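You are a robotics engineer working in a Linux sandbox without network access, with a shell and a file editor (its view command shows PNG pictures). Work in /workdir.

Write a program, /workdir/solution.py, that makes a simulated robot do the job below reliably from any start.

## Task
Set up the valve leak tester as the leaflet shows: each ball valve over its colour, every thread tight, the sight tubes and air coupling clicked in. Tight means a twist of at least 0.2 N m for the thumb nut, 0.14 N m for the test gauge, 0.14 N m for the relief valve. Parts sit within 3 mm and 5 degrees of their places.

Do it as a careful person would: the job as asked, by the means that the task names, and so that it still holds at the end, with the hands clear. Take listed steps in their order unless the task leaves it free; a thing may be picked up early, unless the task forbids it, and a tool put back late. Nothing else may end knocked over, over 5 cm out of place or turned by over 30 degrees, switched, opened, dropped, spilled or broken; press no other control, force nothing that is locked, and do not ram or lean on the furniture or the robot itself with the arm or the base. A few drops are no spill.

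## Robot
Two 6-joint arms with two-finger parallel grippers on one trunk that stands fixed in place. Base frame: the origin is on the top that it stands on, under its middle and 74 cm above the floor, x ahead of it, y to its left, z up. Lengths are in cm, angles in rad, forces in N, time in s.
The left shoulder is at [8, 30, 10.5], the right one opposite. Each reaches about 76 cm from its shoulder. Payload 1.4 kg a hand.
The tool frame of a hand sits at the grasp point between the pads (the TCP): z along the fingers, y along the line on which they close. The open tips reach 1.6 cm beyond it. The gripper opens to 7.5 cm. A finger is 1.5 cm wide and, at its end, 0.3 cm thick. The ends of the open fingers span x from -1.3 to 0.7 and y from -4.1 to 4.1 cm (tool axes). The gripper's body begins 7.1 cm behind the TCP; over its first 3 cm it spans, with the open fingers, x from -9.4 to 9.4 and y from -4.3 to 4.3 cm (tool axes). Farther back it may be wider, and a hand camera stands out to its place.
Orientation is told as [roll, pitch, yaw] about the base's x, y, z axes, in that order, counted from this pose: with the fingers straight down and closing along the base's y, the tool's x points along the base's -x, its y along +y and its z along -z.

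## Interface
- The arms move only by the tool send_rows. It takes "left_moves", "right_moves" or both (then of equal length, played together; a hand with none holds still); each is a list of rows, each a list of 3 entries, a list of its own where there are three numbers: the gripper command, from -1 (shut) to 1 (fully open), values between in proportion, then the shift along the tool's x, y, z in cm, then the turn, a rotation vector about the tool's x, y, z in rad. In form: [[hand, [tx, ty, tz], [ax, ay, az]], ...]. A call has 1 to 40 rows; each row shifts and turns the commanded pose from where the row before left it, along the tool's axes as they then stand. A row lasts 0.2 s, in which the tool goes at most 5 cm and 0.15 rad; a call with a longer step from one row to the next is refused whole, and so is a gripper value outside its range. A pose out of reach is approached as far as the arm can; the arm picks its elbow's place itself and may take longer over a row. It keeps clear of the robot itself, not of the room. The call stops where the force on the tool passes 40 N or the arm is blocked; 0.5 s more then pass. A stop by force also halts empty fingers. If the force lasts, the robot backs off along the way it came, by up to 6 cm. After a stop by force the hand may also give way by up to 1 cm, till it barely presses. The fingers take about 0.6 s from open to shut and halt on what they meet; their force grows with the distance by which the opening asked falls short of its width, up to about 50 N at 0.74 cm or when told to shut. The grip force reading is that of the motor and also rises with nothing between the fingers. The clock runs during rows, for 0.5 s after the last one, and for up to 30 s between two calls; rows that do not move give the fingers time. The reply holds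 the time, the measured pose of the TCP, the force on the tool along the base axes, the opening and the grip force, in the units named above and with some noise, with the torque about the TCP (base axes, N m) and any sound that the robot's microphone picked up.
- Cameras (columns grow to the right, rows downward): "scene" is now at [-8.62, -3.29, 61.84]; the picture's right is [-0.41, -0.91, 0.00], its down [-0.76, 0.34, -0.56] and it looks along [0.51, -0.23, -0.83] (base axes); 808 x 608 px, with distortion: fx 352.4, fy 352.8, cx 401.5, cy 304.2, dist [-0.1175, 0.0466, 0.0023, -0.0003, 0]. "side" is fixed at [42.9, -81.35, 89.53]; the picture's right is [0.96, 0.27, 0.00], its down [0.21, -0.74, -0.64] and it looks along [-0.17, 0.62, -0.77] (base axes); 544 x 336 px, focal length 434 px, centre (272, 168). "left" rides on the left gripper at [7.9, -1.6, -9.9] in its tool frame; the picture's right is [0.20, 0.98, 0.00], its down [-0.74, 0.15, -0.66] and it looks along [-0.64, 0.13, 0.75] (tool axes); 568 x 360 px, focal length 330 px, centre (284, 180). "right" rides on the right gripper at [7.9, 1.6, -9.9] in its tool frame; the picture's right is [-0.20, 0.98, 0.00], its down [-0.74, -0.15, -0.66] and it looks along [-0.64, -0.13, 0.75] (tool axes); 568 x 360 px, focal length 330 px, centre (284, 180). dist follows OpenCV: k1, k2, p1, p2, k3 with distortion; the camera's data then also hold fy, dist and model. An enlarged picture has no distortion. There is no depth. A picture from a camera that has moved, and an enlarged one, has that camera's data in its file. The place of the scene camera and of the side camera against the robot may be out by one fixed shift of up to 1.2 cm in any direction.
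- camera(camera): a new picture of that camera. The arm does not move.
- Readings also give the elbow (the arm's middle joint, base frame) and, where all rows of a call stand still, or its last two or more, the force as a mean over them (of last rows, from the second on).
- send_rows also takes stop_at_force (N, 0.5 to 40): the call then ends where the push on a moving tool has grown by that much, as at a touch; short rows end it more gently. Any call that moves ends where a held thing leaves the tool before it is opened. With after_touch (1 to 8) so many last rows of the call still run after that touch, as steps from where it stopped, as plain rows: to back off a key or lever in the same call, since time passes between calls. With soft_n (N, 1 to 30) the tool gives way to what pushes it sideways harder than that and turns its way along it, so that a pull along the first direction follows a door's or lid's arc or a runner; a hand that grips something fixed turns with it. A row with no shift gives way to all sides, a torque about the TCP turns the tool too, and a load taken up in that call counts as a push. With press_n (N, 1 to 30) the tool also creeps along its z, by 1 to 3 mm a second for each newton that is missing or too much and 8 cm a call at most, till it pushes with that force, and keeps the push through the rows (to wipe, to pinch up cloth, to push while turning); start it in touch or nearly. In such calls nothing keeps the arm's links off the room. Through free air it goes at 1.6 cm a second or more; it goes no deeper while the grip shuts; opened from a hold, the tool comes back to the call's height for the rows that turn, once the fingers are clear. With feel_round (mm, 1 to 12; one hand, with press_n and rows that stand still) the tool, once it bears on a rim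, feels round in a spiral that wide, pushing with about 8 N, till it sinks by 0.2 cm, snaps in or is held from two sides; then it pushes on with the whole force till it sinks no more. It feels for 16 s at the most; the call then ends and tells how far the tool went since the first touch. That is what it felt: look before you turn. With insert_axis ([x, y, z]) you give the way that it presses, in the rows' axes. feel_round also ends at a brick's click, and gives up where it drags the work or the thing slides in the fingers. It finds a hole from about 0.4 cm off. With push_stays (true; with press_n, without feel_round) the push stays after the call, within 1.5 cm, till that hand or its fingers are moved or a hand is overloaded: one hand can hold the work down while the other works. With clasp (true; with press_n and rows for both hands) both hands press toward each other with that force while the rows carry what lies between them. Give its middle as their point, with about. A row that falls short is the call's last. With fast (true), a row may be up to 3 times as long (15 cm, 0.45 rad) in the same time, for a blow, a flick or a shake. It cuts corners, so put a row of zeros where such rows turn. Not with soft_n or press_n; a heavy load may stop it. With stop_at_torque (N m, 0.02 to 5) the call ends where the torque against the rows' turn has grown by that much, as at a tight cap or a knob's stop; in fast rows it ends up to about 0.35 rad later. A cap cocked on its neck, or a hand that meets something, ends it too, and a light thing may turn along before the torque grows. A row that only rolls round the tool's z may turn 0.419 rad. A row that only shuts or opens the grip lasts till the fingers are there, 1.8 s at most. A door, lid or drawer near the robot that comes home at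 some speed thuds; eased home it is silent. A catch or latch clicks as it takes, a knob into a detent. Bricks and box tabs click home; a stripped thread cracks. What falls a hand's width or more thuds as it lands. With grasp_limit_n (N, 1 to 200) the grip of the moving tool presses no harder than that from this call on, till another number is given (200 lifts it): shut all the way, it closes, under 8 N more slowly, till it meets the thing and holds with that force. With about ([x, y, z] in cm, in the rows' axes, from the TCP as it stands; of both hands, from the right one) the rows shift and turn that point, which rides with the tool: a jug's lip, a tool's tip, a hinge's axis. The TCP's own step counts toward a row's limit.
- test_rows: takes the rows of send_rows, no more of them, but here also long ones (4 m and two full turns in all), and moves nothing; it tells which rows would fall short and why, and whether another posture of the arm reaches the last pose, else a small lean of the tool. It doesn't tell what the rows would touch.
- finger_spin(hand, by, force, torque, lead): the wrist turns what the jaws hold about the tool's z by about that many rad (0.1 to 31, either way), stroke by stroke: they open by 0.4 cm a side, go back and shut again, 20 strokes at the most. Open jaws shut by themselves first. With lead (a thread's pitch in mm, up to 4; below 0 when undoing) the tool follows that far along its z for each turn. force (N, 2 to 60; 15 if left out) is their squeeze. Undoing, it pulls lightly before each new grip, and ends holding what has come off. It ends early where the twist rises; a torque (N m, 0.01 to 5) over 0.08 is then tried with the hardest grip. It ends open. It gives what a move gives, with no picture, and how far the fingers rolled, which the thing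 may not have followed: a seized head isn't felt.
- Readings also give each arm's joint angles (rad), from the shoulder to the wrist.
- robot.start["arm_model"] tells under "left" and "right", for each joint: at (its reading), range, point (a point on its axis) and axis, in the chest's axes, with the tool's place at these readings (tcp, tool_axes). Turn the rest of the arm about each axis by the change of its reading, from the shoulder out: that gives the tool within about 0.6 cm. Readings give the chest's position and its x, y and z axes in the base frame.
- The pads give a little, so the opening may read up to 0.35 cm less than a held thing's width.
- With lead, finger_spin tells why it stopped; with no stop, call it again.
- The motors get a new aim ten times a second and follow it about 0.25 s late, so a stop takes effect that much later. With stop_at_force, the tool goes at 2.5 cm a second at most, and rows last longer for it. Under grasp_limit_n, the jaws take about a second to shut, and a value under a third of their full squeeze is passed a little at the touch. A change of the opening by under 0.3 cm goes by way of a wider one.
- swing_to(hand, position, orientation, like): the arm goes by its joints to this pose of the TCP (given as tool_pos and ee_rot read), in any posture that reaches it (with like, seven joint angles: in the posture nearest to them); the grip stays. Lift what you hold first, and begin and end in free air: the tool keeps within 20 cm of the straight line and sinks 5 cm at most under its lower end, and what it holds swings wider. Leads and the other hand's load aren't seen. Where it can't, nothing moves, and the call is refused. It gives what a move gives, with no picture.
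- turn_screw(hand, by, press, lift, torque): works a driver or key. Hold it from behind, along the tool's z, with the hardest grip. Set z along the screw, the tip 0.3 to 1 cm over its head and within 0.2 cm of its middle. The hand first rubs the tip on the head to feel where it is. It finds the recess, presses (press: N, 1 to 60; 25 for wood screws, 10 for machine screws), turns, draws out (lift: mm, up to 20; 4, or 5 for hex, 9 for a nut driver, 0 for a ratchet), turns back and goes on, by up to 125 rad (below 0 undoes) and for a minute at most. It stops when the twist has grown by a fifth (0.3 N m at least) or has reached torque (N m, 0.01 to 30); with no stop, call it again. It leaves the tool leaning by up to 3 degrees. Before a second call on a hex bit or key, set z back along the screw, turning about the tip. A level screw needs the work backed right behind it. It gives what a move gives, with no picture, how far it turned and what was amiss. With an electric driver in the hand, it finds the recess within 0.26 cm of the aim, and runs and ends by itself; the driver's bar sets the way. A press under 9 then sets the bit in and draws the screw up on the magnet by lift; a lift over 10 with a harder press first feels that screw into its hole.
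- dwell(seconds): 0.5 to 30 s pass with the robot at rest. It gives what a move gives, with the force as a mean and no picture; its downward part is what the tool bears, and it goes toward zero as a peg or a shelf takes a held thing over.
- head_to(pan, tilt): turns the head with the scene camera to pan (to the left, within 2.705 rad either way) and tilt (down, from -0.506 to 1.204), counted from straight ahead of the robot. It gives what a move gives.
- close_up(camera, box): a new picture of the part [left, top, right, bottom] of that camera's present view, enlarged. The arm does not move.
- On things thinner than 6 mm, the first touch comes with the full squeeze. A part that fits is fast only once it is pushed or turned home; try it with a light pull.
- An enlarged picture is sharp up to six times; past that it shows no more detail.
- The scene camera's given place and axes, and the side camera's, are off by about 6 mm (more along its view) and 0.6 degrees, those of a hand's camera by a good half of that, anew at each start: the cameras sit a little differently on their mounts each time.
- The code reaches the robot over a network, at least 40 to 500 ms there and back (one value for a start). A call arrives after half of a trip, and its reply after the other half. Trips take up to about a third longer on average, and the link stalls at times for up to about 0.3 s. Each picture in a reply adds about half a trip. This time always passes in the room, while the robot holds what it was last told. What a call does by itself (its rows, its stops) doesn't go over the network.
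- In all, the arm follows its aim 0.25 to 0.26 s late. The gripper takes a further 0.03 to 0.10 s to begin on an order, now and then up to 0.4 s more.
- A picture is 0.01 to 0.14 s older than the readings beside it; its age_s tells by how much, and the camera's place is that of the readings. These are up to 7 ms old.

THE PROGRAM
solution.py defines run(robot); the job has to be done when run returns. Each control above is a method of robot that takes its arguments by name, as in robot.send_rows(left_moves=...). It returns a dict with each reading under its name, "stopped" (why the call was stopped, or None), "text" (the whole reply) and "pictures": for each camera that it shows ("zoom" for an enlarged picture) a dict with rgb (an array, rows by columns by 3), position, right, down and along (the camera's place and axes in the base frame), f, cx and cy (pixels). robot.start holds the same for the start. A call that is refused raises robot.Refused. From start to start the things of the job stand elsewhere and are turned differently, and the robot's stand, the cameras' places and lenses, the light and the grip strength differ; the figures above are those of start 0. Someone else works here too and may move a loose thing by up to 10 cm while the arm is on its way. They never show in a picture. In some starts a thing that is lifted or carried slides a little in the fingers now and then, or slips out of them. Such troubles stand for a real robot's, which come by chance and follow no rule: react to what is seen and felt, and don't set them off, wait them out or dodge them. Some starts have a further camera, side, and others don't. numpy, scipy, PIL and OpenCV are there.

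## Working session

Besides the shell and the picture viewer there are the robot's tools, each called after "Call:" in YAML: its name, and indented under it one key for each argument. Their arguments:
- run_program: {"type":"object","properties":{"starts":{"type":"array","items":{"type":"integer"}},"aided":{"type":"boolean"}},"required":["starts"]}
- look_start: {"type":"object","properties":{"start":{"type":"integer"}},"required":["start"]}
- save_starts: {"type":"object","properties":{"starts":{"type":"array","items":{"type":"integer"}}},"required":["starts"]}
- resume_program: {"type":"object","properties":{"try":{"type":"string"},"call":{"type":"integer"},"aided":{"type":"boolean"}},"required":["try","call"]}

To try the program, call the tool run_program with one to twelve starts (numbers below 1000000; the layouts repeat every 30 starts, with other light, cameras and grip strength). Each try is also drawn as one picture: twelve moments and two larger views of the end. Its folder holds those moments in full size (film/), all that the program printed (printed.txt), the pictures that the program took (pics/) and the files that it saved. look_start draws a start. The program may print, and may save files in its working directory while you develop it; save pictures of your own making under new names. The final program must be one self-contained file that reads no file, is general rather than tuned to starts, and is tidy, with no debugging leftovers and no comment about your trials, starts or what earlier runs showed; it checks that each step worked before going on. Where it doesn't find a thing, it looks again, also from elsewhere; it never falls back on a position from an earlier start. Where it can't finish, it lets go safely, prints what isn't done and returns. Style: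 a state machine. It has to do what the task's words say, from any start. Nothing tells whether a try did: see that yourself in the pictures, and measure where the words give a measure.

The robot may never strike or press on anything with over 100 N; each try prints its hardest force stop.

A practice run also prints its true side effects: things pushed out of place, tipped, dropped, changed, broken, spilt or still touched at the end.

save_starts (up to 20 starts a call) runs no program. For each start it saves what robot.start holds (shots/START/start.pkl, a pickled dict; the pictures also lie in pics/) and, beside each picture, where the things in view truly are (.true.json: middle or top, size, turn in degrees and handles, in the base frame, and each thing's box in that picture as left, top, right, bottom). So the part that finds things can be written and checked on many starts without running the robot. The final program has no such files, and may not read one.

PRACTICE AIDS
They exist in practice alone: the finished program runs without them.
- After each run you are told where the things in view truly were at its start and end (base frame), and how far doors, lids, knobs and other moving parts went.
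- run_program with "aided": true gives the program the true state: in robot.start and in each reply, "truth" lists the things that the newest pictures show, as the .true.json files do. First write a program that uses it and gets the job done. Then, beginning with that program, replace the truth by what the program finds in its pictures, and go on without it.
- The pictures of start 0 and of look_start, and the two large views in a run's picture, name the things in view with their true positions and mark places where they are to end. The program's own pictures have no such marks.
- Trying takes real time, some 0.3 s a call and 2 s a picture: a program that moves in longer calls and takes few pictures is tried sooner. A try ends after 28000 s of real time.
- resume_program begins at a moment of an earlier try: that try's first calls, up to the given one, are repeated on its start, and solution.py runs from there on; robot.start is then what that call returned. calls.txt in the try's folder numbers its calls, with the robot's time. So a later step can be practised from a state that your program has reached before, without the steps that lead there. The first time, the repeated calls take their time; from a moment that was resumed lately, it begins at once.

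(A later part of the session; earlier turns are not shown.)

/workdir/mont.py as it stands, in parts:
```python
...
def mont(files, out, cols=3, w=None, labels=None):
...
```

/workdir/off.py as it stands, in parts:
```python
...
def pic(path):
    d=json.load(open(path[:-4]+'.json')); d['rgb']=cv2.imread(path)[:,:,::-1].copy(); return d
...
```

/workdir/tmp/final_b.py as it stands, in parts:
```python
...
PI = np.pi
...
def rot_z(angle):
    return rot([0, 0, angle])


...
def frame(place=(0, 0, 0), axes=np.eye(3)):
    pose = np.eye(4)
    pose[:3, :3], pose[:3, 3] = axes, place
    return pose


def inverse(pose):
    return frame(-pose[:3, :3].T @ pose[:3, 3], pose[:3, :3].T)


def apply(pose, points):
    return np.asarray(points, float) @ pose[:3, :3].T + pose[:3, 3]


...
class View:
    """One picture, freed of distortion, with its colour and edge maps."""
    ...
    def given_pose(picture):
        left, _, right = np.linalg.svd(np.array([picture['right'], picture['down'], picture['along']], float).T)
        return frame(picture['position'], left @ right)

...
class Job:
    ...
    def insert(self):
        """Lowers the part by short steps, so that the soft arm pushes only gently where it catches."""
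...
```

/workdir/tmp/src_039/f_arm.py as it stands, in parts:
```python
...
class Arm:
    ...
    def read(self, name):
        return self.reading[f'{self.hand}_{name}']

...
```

```bash
cd /workdir && ls runs/039_start146/pics/*_left.png | tail -42 | awk 'NR%5==1' > tmp/l146.txt; ls runs/039_start146/pics/*_left.png | tail -1 >> tmp/l146.txt; python3 mont.py tmp/m1.png 4 480 $(cat tmp/l146.txt); P=runs/039_start148/pics; Q=runs/039_start150/pics; R=runs/039_start159/pics; python3 mont.py tmp/m2.png 4 480 $P/117_left.png $P/119_left.png $P/127_left.png $P/130_left.png $P/132_left.png $P/135_left.png $P/138_left.png $P/140_left.png $Q/233_right.png $Q/251_right.png $Q/271_right.png $Q/286_right.png $Q/585_right.png $Q/596_right.png $Q/606_right.png $Q/619_right.png $R/630_left.png $R/641_left.png $R/648_left.png $R/658_left.png; grep -n "recover\|Setback" src/f_arm.py; sed -n 134,240p src/f_arm.py
```

```text
10:class Setback(Exception):
102:        raise Setback('a place is out of reach')
144:            raise Setback('a place is out of reach')
202:            raise Setback('the arm was stopped on its way')
228:                raise Setback('something is in the way')
    def plan(self, poses, speed=1.):
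        """Queues the rows of one leg through these poses, starting and ending softly."""
        if not self.aim_known:
            self.regain_aim()
        stations, sides = [self.joints], self.sides
        for pose in poses:
            sides = np.clip(sides + (self.tool.joints_for(pose, sides) - stations[-1]) / .004, -1, 1)
            stations.append(self.tool.joints_for(pose, sides))
        stations = np.array(stations)
        if min(self.kinematics.margin(joints) for joints in stations[1:]) < 0:
            raise Setback('a place is out of reach')
        lengths = [0.]
        for start, end in zip(stations, stations[1:]):
            _, origins, axes = self.kinematics.chain((start + end) / 2)
            tool = self.kinematics.forward((start + end) / 2)[:3, 3]
            shift, turn = (end - start) @ np.cross(axes, tool - origins), (end - start) @ axes
            rows = max(norm(shift) / 3.8, norm(turn) / .13, np.abs(end - start).max() / .16, 1e-6)
            lengths.append(lengths[-1] + rows)
        count = 2
        while True:
            rising, falling = np.arange(1, count + 1) / 2.5, (np.arange(count, 0, -1) / 4) ** 1.5
            steps = speed * np.minimum(np.minimum(rising, falling), 1)
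            if steps.sum() >= lengths[-1]:
                break
            count += 1
        for length in np.cumsum(steps) / steps.sum() * lengths[-1]:
            self.step_to(np.array([np.interp(length, lengths, column) for column in stations.T]))
        self.sides, self.last_leg, self.planned = sides, stations[-1] - stations[-2], poses[-1]

    def step_to(self, joints):
        change = joints - self.joints
        most = self.usual_lag(joints) * self.lag_scale[(change > 0).astype(int), range(6)]
        wanted = np.sign(change) * most - self.lag
        self.lag = self.lag + wanted * np.clip(20 * np.abs(change) / (np.abs(wanted) + 1e-9), 0, 1)
        start, end = self.kinematics.forward(self.aim), self.kinematics.forward(self.aim_for(joints))
        whole = inverse(start) @ end
        count = int(max(norm(whole[:3, 3]) / 4.9, norm(turn_of(whole[:3, :3])) / .147)) + 1
        for index in range(count):
            part = inverse(between(start, end, index / count)) @ between(start, end, (index + 1) / count)
            self.rows.append(self.row(part[:3, 3], turn_of(part[:3, :3])))
        self.joints, self.aim = joints, self.aim_for(joints)

    def plan_line(self, pose, speed=1., lean=False):
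        count = int(norm(pose[:3, 3] - self.planned[:3, 3]) / 1.5) + 1
        poses = [between(self.planned, pose, (index + 1) / count) for index in range(count)]
        self.plan([self.leaned(step) for step in poses] if lean else poses, speed)

    def send(self, free=True, **options):
        """Plays the queued rows; from a move through free air it learns how far each joint lags."""
        rows, self.rows, goal = self.rows + [self.row()], [], self.planned
        for first in range(0, len(rows), 40):
            reply = self.robot.send_rows(**{f'{self.hand}_moves': rows[first:first + 40]}, **options)
            if halted(reply):
                self.take(reply)
                return False
        self.take(reply)
        if free and norm(self.miss(goal)) > .5:
            self.aim_known = False
        if self.aim_known and free:
            for joint in np.flatnonzero(np.abs(self.last_leg) > .004):
                way = int(self.last_leg[joint] > 0)
                seen = self.lag[joint] * (2 * way - 1) / self.usual_lag(self.joints)[joint]
                self.lag_scale[way, joint] += .4 * (np.clip(seen, .2, 2.2) - self.lag_scale[way, joint])
        self.last_leg = np.zeros(6)
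        return True

    def go(self, free=True):
        if not self.send(free):
            raise Setback('the arm was stopped on its way')

    def regain_aim(self):
        """After a stop or a wide miss the commanded pose is in doubt; a swing on the spot sets it anew."""
        self.lag = np.clip(self.lag, -self.usual_lag(self.joints), self.usual_lag(self.joints))
        self.aim = np.clip(self.aim_for(self.joints), Kinematics.LOW + .01, Kinematics.HIGH - .01)
        pose = self.kinematics.forward(self.aim)
        angles = Rotation.from_matrix(pose[:3, :3] @ FINGERS_DOWN).as_euler('xyz')
        self.aim_known = True
        try:
            self.take(self.robot.swing_to(hand=self.hand, position=pose[:3, 3].tolist(), orientation=angles.tolist()))
        except self.robot.Refused:
            self.lag = np.zeros(6)
            self.aim = self.aim_for(self.joints)

    def miss(self, pose, point=(0, 0, FINGERTIP)):
        return apply(self.pose(), point) - apply(pose, point)

    def settle(self, pose, tolerance=.15, point=(0, 0, FINGERTIP)):
        """Corrects until a point of the tool is where the pose puts it."""
        for _ in range(3):
            if norm(self.miss(pose, point) * [1, 1, .4]) < tolerance:
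                break
            self.plan([pose], .15)
            self.go(free=False)
            if norm(self.miss(pose, point)) > 1.2:
                raise Setback('something is in the way')

    def set_width(self, width, **options):
        self.width, self.rows = width, []
        self.take(self.robot.send_rows(**{f'{self.hand}_moves': [self.row()]}, **options))
        return self.read('opening')

    def plan_load(self, load, rows=4):
        """Queues rows that build up a downward push (or take up a weight, if below 0) where the tool stands."""
        if not self.aim_known:
            self.regain_aim()
        for self.load in np.linspace(self.load, load, rows + 1)[1:]:
            self.step_to(self.joints)
```

View /workdir/tmp/m1.png

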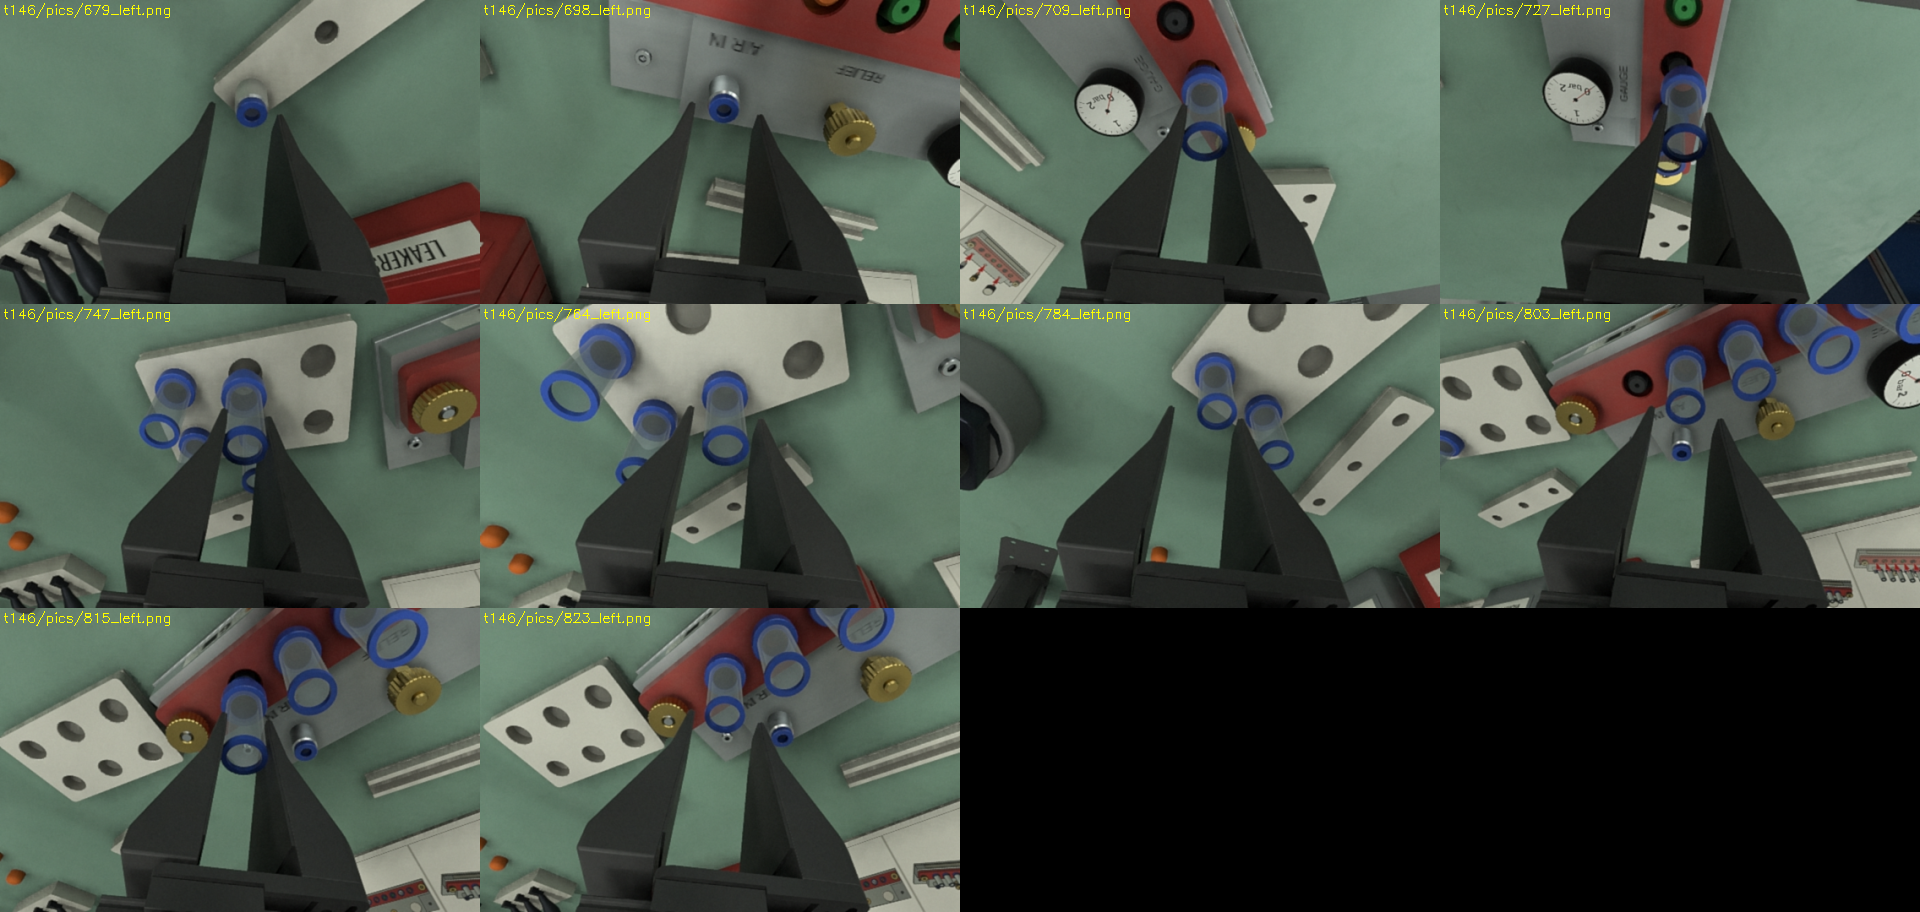

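View /workdir/tmp/m2.png

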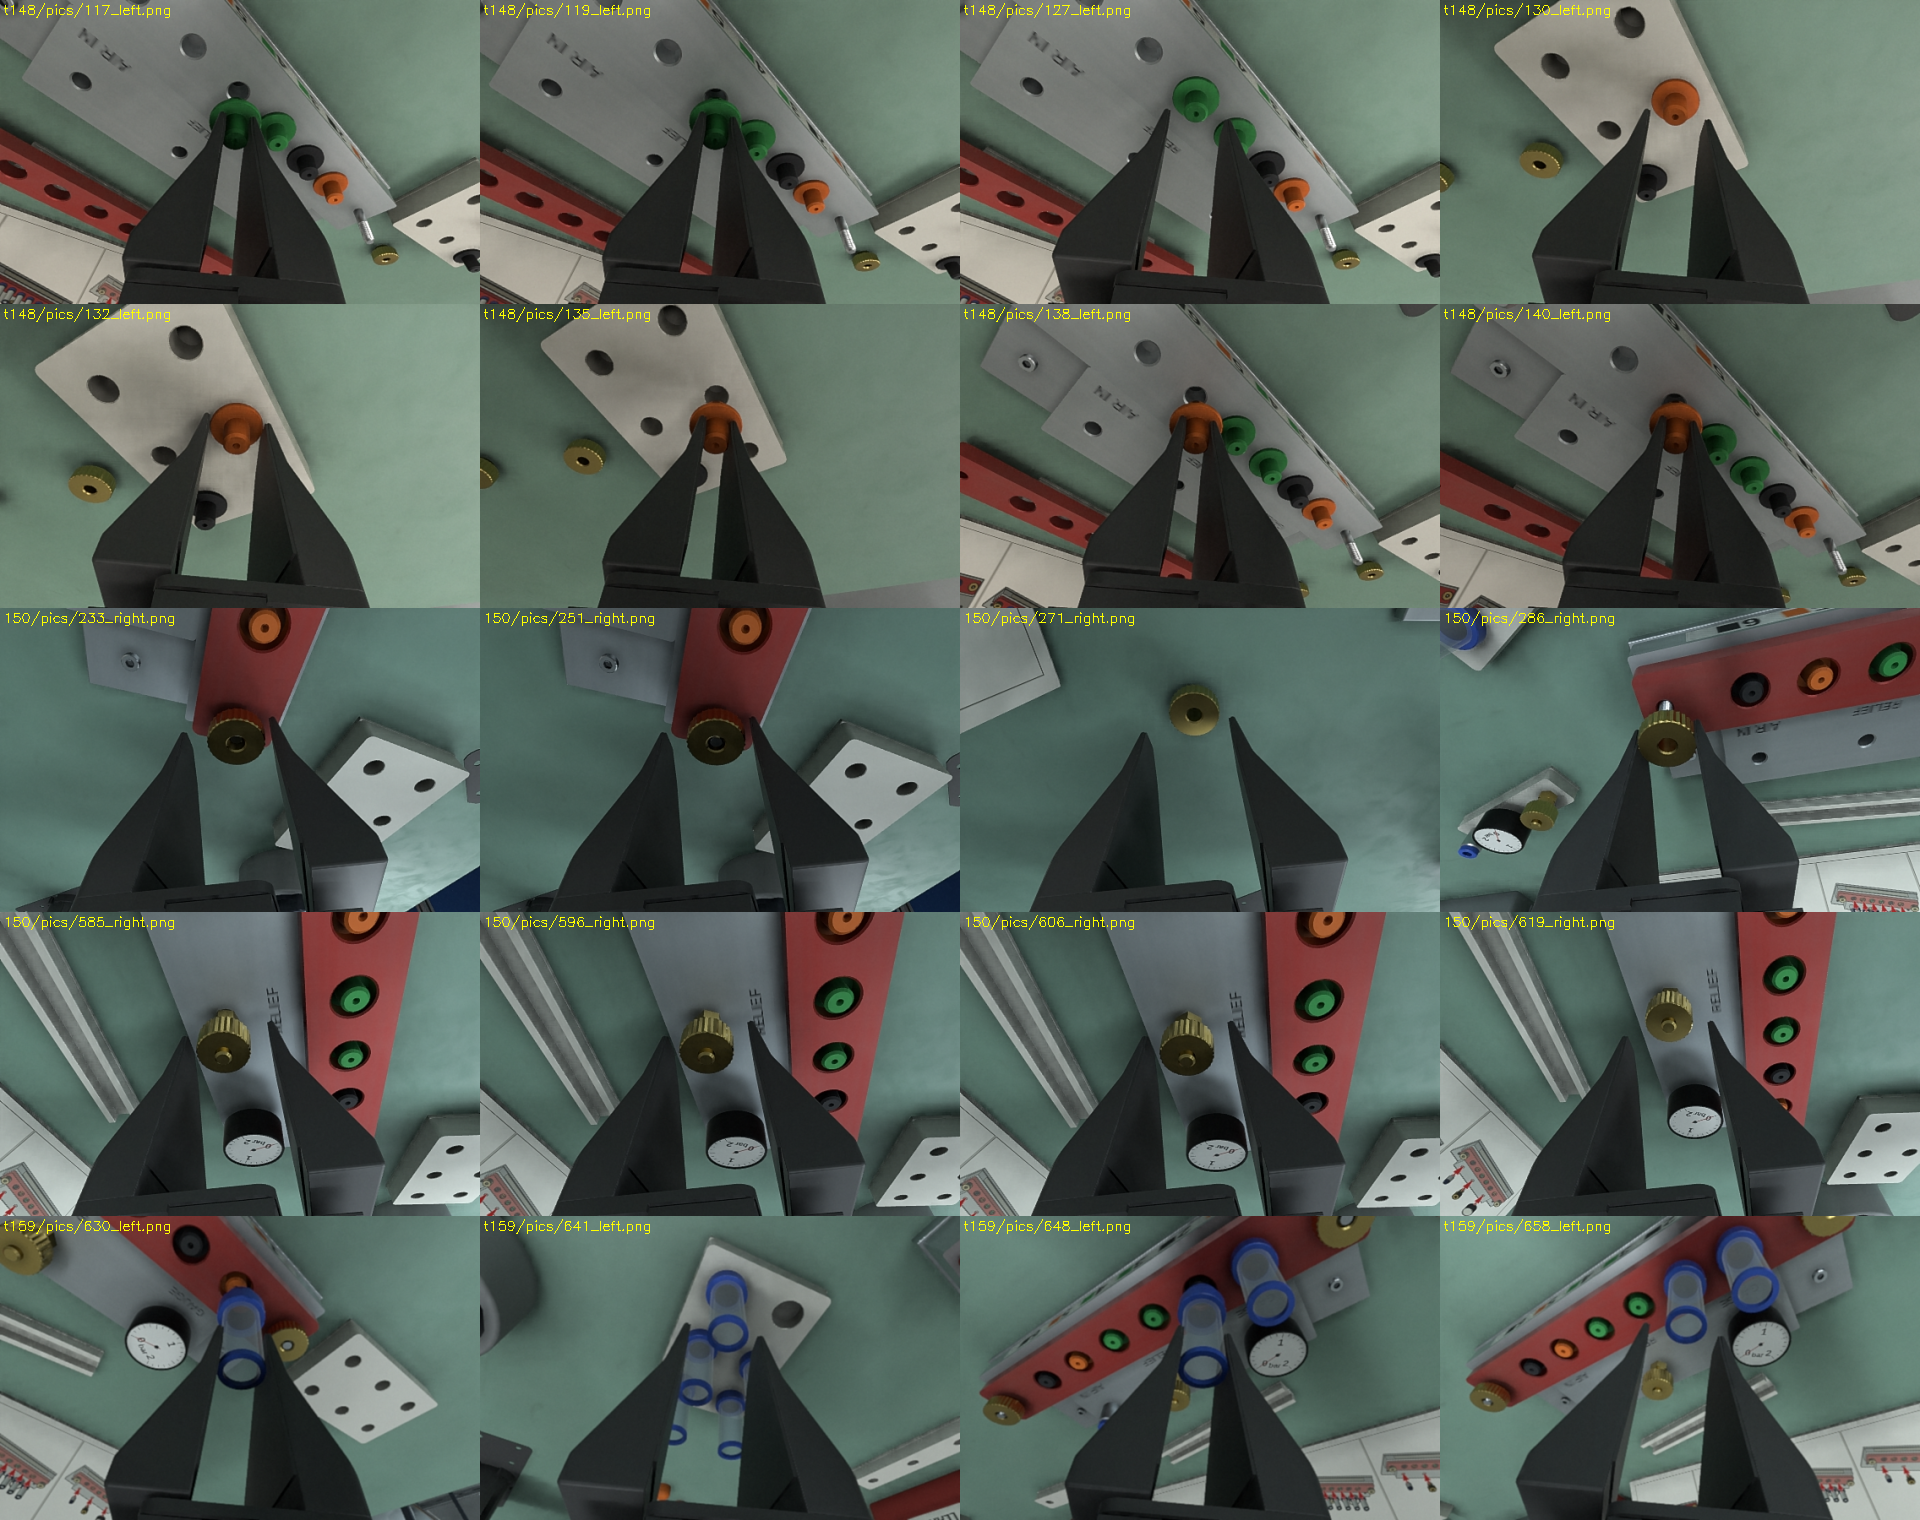

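```bash
cd /workdir && cat > tmp/atcall.py <<'EOF'
import sys,glob,json
sys.path.insert(0,'/workdir'); from mont import mont
def pics(d):
    calls=[l.split() for l in open(d+'/calls.txt')]
    shots=[int(c[0]) for c in calls if c[3] in ('camera','close_up')]
    fs=[f for f in sorted(glob.glob(d+'/pics/*.png'),key=lambda f:int(f.split('/')[-1].split('_')[0])) if not f.split('/')[-1].startswith('000_')]
    print(d,len(shots),len(fs))
    return list(zip(shots,fs))
fs=[];ls=[]
for a in sys.argv[1:]:
    run,call,before,after=a.split(':'); p=pics('/workdir/runs/'+run)
    k=sum(c<int(call) for c,f in p)
    for c,f in p[k-int(before):k+int(after)]: fs.append(f); ls.append(f'{run} call {c}')
mont(fs,'/workdir/tmp/m2.png',4,480,ls)
EOF
python3 tmp/atcall.py 039_start148:128:2:2 039_start150:271:3:5 039_start150:590:2:2 039_start150:606:1:3 039_start159:646:2:2; sed -n 1,22p src/f_arm.py; sed -n 572,625p runs/039_start150/calls.txt | awk '{printf "%s:%s:%s ",$1,$2,$4}'
```

```text
/workdir/runs/039_start148 192 192
/workdir/runs/039_start150 191 191
/workdir/runs/039_start150 191 191
/workdir/runs/039_start150 191 191
/workdir/runs/039_start159 181 181


# ---------------------------------------------------------------- the arm

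FULL_OPENING = 7.5
FINGERTIP = 1.78
POST = np.array([(0, 0, 2, 5.5), (0, 0, 8, 5.2), (-1, 0, 13, 3), (-2.5, 0, 17, 3), (-4, 0, 21, 3), (-6, 0, 25, 3)])


class Setback(Exception):
    """A step did not work; the state machine decides what to do about it."""


def box_distance(points, low, high):
    outside = np.maximum(np.array(low) - points, points - np.array(high))
    return norm(outside.clip(0)) + outside.max(-1).clip(None, 0)


def between(start, end, share):
    turn = turn_of(start[:3, :3].T @ end[:3, :3])
    return frame(start[:3, 3] + share * (end[:3, 3] - start[:3, 3]), start[:3, :3] @ rot(share * turn))

572:1169.7:camera 573:1171.3:send_rows 574:1173.1:send_rows 575:1173.2:camera 576:1174.2:swing_to 577:1179.0:send_rows 578:1179.1:camera 579:1180.3:swing_to 580:1181.7:send_rows 581:1181.8:camera 582:1183.8:send_rows 583:1185.0:send_rows 584:1186.3:send_rows 585:1187.8:send_rows 586:1189.2:send_rows 587:1190.6:send_rows 588:1192.0:send_rows 589:1193.9:send_rows 590:1195.5:dwell 591:1196.3:swing_to 592:1197.9:send_rows 593:1198.0:camera 594:1199.3:swing_to 595:1203.1:send_rows 596:1203.2:camera 597:1205.2:send_rows 598:1205.3:camera 599:1206.9:send_rows 600:1208.3:send_rows 601:1209.7:send_rows 602:1211.1:send_rows 603:1212.5:send_rows 604:1213.9:send_rows 605:1216.0:send_rows 606:1217.6:dwell 607:1218.4:swing_to 608:1220.0:send_rows 609:1220.1:camera 610:1225.1:send_rows 611:1225.2:camera 612:1228.9:send_rows 613:1229.0:camera 614:1231.5:send_rows 615:1232.9:send_rows 616:1234.2:send_rows 617:1235.6:send_rows 618:1237.0:send_rows 619:1238.6:send_rows 620:1240.1:send_rows 621:1241.7:send_rows 622:1241.8:camera 623:1246.1:send_rows 624:1246.1:camera 625:1248.5:send_rows 
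```

View /workdir/tmp/m2.png

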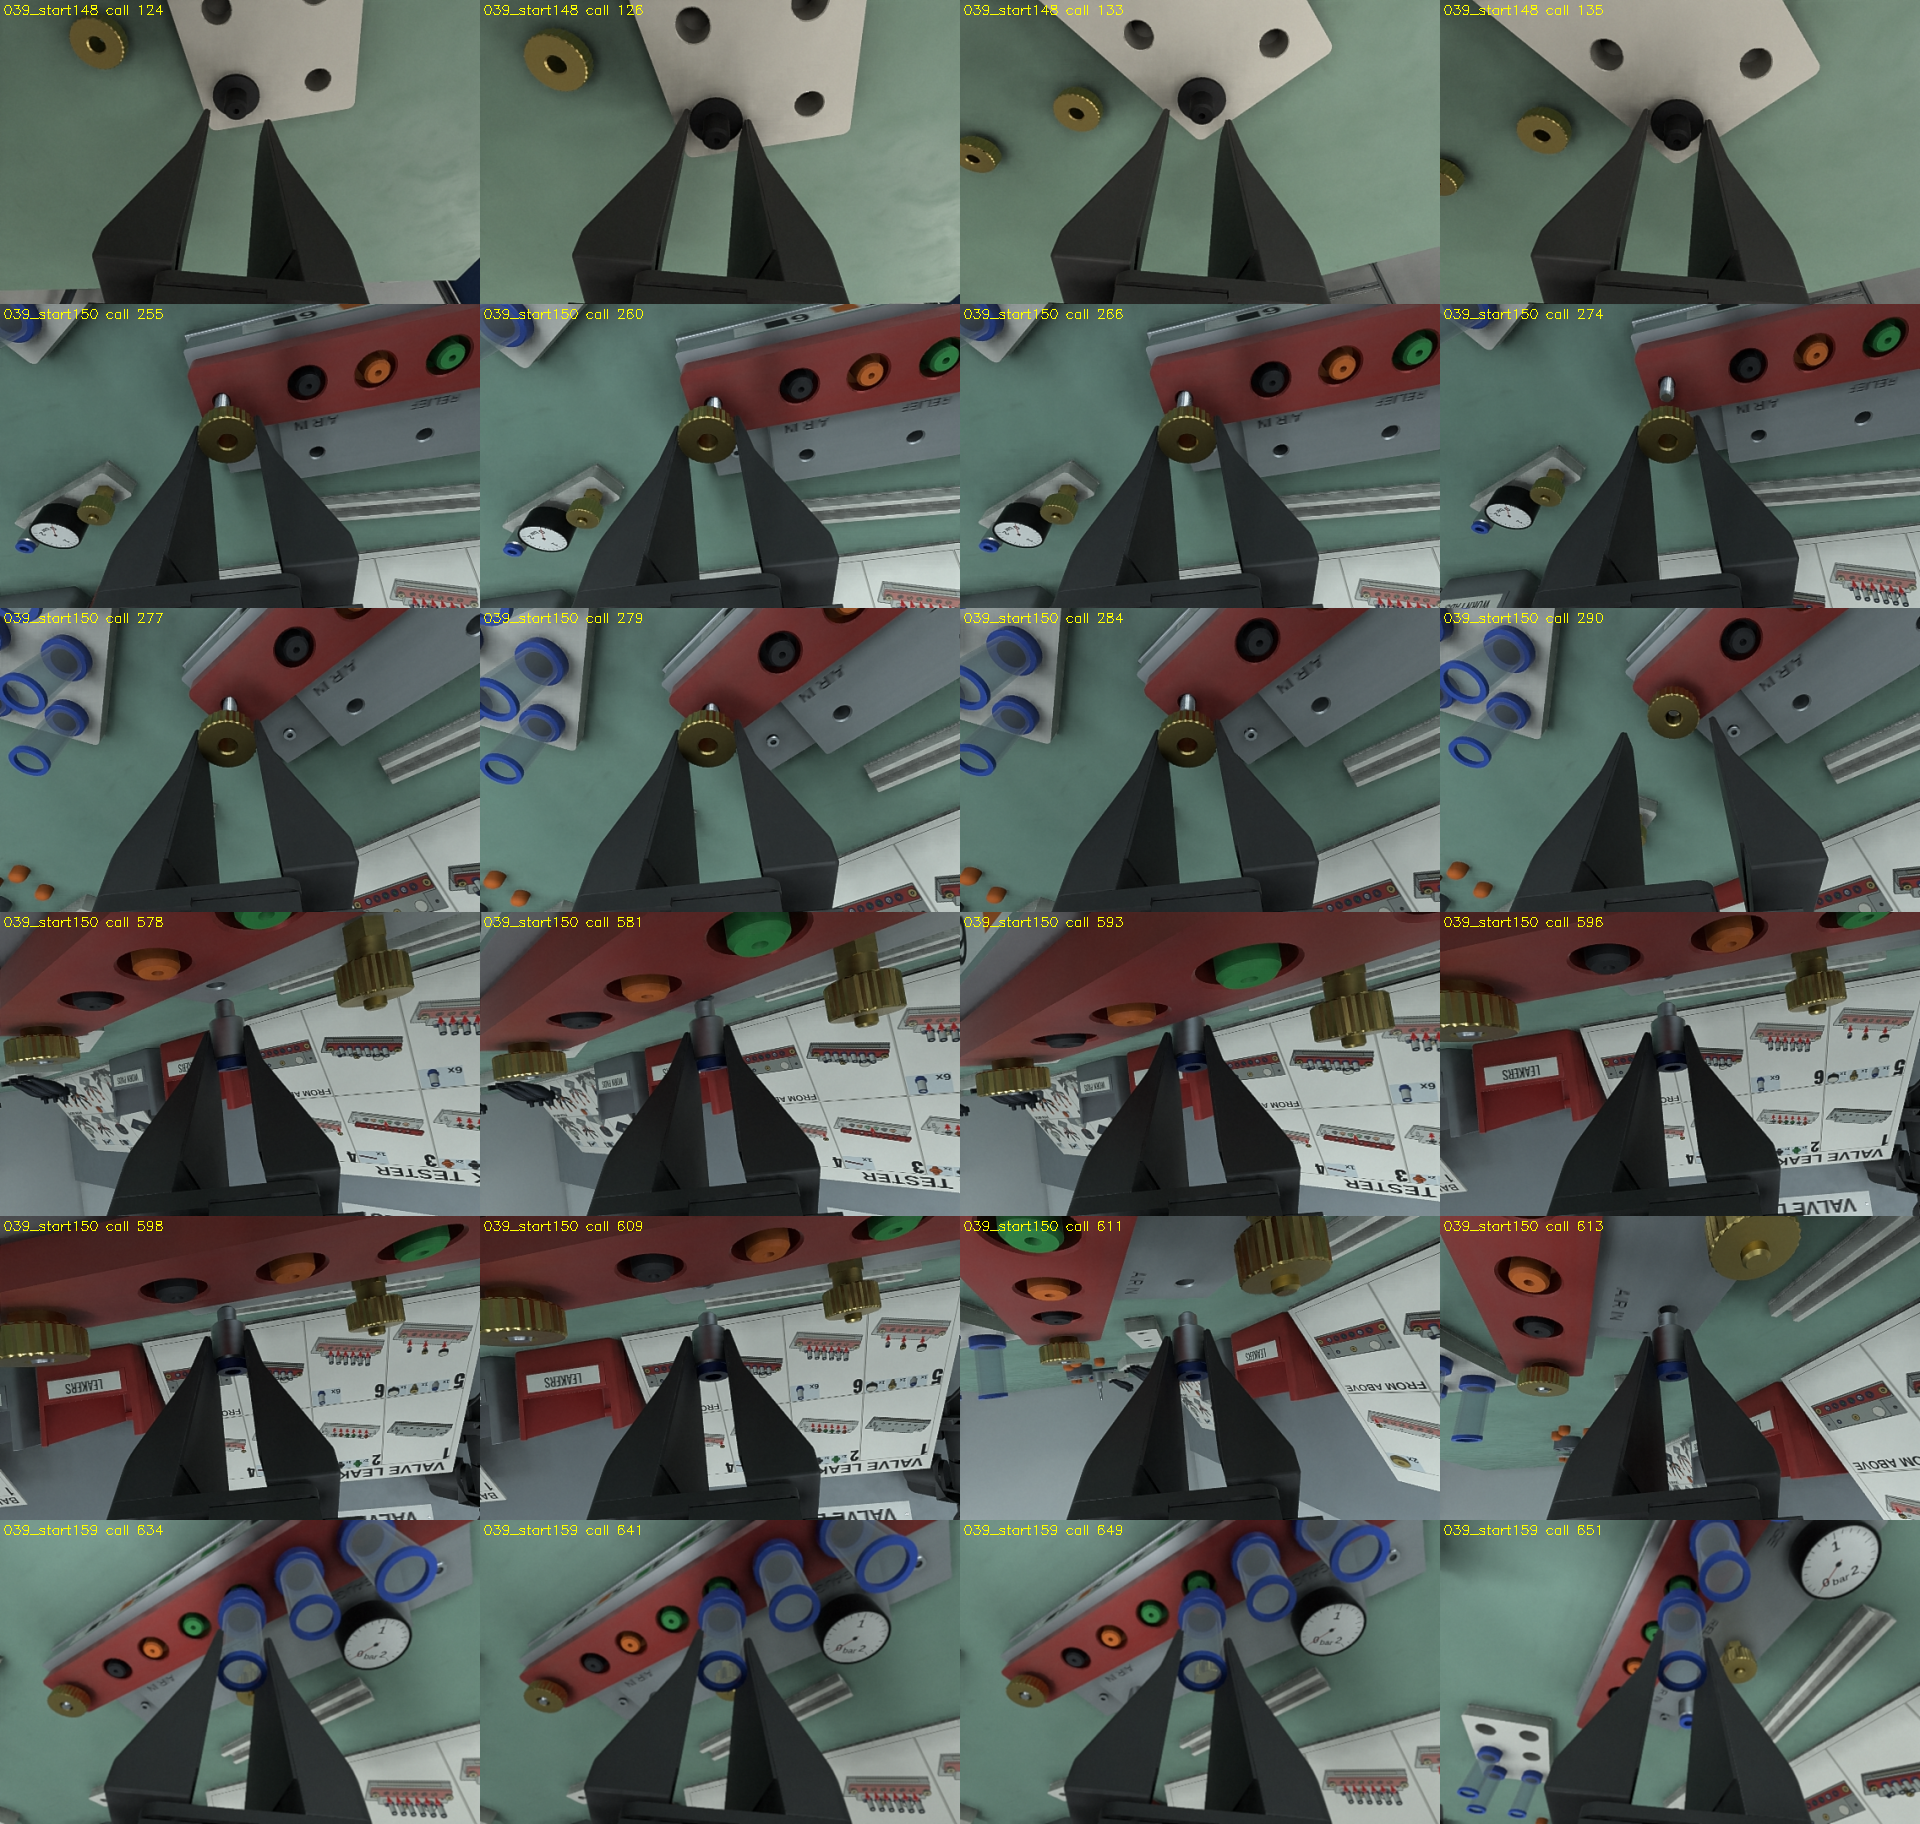

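```bash
cd /workdir && cat > tmp/g150.py <<'EOF'
import sys; sys.path.insert(0,'/workdir')
exec(open('/workdir/off.py').read())
np.set_printoptions(suppress=True,precision=2,linewidth=200)
d='/workdir/runs/039_start150'
calls=[l.split() for l in open(d+'/calls.txt')]
shots=[int(c[0]) for c in calls if c[3] in ('camera','close_up')]
fs=[f for f in sorted(glob.glob(d+'/pics/*.png'),key=lambda f:int(f.split('/')[-1].split('_')[0])) if not f.split('/')[-1].startswith('000_')]
r,dn,al=np.array([-.2,.98,0]),np.array([-.74,-.15,-.66]),np.array([-.64,-.13,.75])
mount=frame([7.9,1.6,-9.9],np.c_[r,dn,al])
plate=frame([33.1,-17.9,4.3],rot_z(-PI/4))
for c,f in zip(shots,fs):
    if 560<c<625:
        p=pic(f); cam=View.given_pose(p); tool=cam@np.linalg.inv(mount)
        print(c,'tcp',tool[:3,3],'tilt %.2f'%np.arccos(np.clip(-tool[2,2],-1,1)),'lens',cam[:3,3],'lens in plate-top frame',apply(inverse(plate),cam[:3,3]),'ball',apply(inverse(plate),apply(tool,[7.7,1.9,-12])))
EOF
python3 tmp/g150.py; sed -n 24,110p src/f_arm.py; ls runs/039_start150/film; grep -n "camera" exp_self.py t_self.py t_self2.py | head
```

```text
562 tcp [ 38.06 -14.05   8.37] tilt 0.00 lens [ 42.45 -21.16  18.11] lens in plate-top frame [ 8.92  4.31 13.81] ball [ 8.76  3.96 15.91]
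568 tcp [ 37.89 -14.01   8.55] tilt 0.00 lens [ 41.74 -21.41  18.3 ] lens in plate-top frame [ 8.59  3.63 14.  ] ball [ 8.41  3.29 16.1 ]
570 tcp [ 65.46 -35.47   6.48] tilt 0.76 lens [ 53.05 -32.75   8.29] lens in plate-top frame [24.61  3.61  3.99] ball [23.43  2.98  5.66]
572 tcp [ 65.6  -35.51   4.17] tilt 0.76 lens [ 53.2  -32.75   6.  ] lens in plate-top frame [24.71  3.71  1.7 ] ball [23.54  3.09  3.37]
575 tcp [ 65.42 -35.53   5.38] tilt 0.75 lens [ 53.05 -32.72   7.35] lens in plate-top frame [24.59  3.63  3.05] ball [23.43  3.02  4.73]
578 tcp [ 41.71 -19.31   6.95] tilt 0.84 lens [ 29.08 -21.44   7.8 ] lens in plate-top frame [-0.34 -5.35  3.5 ] ball [-1.25 -6.48  5.06]
581 tcp [ 41.87 -19.75   6.24] tilt 0.83 lens [ 29.21 -21.64   7.13] lens in plate-top frame [-0.11 -5.4   2.83] ball [-1.03 -6.5   4.4 ]
593 tcp [ 41.95 -19.73   5.59] tilt 0.83 lens [ 29.28 -21.61   6.49] lens in plate-top frame [-0.08 -5.32  2.19] ball [-1.01 -6.43  3.76]
596 tcp [ 42.37 -20.44   7.33] tilt 0.86 lens [ 32.26 -28.33   7.87] lens in plate-top frame [ 6.78 -7.97  3.57] ball [ 6.49 -9.43  5.1 ]
598 tcp [ 42.09 -20.74   6.53] tilt 0.83 lens [ 32.01 -28.64   7.36] lens in plate-top frame [ 6.82 -8.37  3.06] ball [ 6.54 -9.79  4.62]
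609 tcp [ 42.01 -20.51   7.32] tilt 0.84 lens [ 31.96 -28.46   8.12] lens in plate-top frame [ 6.66 -8.27  3.82] ball [ 6.37 -9.7   5.37]
611 tcp [ 41.66 -18.86   7.2 ] tilt 0.81 lens [ 29.77 -14.17   8.41] lens in plate-top frame [-4.99  0.28  4.11] ball [-6.31 -0.19  5.71]
613 tcp [ 42.37 -19.05   6.36] tilt 0.47 lens [ 31.6  -14.48  11.65] lens in plate-top frame [-3.48  1.36  7.35] ball [-4.29  1.21  9.31]
622 tcp [ 42.73 -18.97   7.58] tilt 0.50 lens [ 31.8  -14.44  12.56] lens in plate-top frame [-3.37  1.53  8.26] ball [-4.22  1.33 10.2 ]
624 tcp [ 36.91 -36.38   9.14] tilt 0.00 lens [ 29.28 -33.27  18.98] lens in plate-top frame [  8.17 -13.57  14.68] ball [  8.17 -13.28  16.79]
def halted(reply):
    return bool(reply.get('stopped')) or 'out of reach' in reply['text']


class Arm:
    """Moves the true tool pose.  Each joint is led by the amount that friction makes it lag."""
    JOINT_MARGIN = .05

    def __init__(self, robot, hand, world):
        self.robot, self.hand, self.kinematics = robot, hand, Kinematics(hand)
        self.reading = robot.start
        self.joints = self.kinematics.from_reading(self.read('joint angles'))
        given_camera = View.given_pose(robot.start['pictures'][hand])
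        self.given_mount = inverse(self.kinematics.forward(self.joints)) @ given_camera
        self.tool = Tool(world, self.kinematics, self.joints)
        self.camera = Node(world, 'hand camera', self.tool, self.given_mount, (.3, .3, .3, .005, .005, .005))
        self.fingers = {side: Node(world, 'finger', self.tool, frame(), FIXED, finger_shape(side)) for side in (-1, 1)}
        self.links = [Node(world, name, None, frame(), FIXED) for name in ('upper arm', 'forearm')]
        self.lag, self.sides = np.zeros(6), np.zeros(6)
        self.lag_scale = np.ones((2, 6))
        self.load, self.load_point = 0., np.zeros(3)
        self.aim, self.aim_known = self.joints, False
        self.width, self.rows, self.last_leg = FULL_OPENING, [], np.zeros(6)
        self.sounds = ''
        self.take(robot.start)

    def read(self, name):
        return self.reading[f'{self.hand}_{name}']

    def take(self, reply):
        """Takes over the readings of a reply."""
        self.reading = reply
        self.sounds += ''.join(line for line in reply['text'].splitlines() if line.startswith('heard'))
        self.aim_known &= not halted(reply)
        self.joints = self.kinematics.from_reading(self.read('joint angles'))
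        self.tool.set_joints(self.joints, self.sides)
        for side, finger in self.fingers.items():
            finger.put(self.tool, frame([0, side * self.read('opening') / 2, 0]), (0, .03, 0, 0, 0, 0))
        for link, balls in zip(self.links, self.balls(self.pose())):
            link.shape = Balls(balls)
        if self.aim_known:
            self.lag += self.aim - self.aim_for(self.joints)
        else:
            self.aim = self.aim_for(self.joints)
        self.planned = self.pose()
        return reply

    def last_heard(self):
        """Whether a catch has last been heard to take ('snap') or to let go ('pop')."""
        heard = [sound for sound in ('snap', 'pop') if sound in self.sounds]
        return max(heard, key=self.sounds.rfind, default=None)

    def pose(self):
        return self.tool.pose()

    def aim_for(self, joints):
        """The command that holds these joint angles against friction and the upward force on the tool."""
        return joints + self.lag - self.kinematics.yielding(joints, self.load, self.load_point)

    def balls(self, pose):
        """The room that the arm takes up, below and beyond its elbow."""
        tool, (base, shoulder, elbow, pitch, wrist, _), _ = self.kinematics.chain(self.kinematics.solve(pose))
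        hand = np.c_[apply(tool, [(-4, -6, -8), (-4, 0, -8), (-4, 6, -8), (-2, -3, -3), (-2, 3, -3), (7, 0, -11)]),
                     (4.5, 5, 4.5, 3.5, 3.5, 3.5)]
        upper = np.linspace([*base[:2], 1, 4.6], [*shoulder, 5.3], 5), np.linspace([*shoulder, 4], [*elbow, 6.5], 9)
        fore = np.linspace([*elbow, 7], [*pitch, 6], 8), np.linspace([*pitch, 6], [*wrist, 6], 3), hand
        return np.vstack(upper), np.vstack(fore)

    def reaches(self, pose, margin=JOINT_MARGIN):
        return self.kinematics.margin(self.tool.joints_for(pose, np.zeros(6))) > margin

    def leaned(self, pose):
        """The pose, with the fingers leaning outward or inward as little as brings it within reach."""
        hinge = rot_z(self.kinematics.solve(pose)[0])[:, 1]
        for lean in sorted(np.arange(-20, 48) * .025, key=lambda lean: abs(lean - .001)):
            candidate = frame(pose[:3, 3], rot(-lean * hinge) @ pose[:3, :3])
            if self.reaches(candidate):
                return candidate
        raise Setback('a place is out of reach')

    def corners(self, opening):
        """The outermost points of the fingers, and of the gripper's body and camera, in the tool's frame."""
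        fingers = [(x, side * (opening / 2 + y), z) for side in (-1, 1)
                   for x, y, z in ((.56, .3, FINGERTIP), (-.46, .2, FINGERTIP), (-1.7, .4, .5), (-4.8, 1, -3))]
        body = [(x, side * (3.2 + .83 * opening), -5.7) for side in (-1, 0, 1) for x in (-8.7, .1)]
        return np.array(fingers), np.array(body + [(8.7, -1.9 * self.kinematics.side, -11.1)])

00_0s.png
01_49s.png
02_88s.png
03_144s.png
04_236s.png
05_335s.png
06_526s.png
07_700s.png
08_863s.png
09_1081s.png
10_1267s.png
11_1446s.png
```

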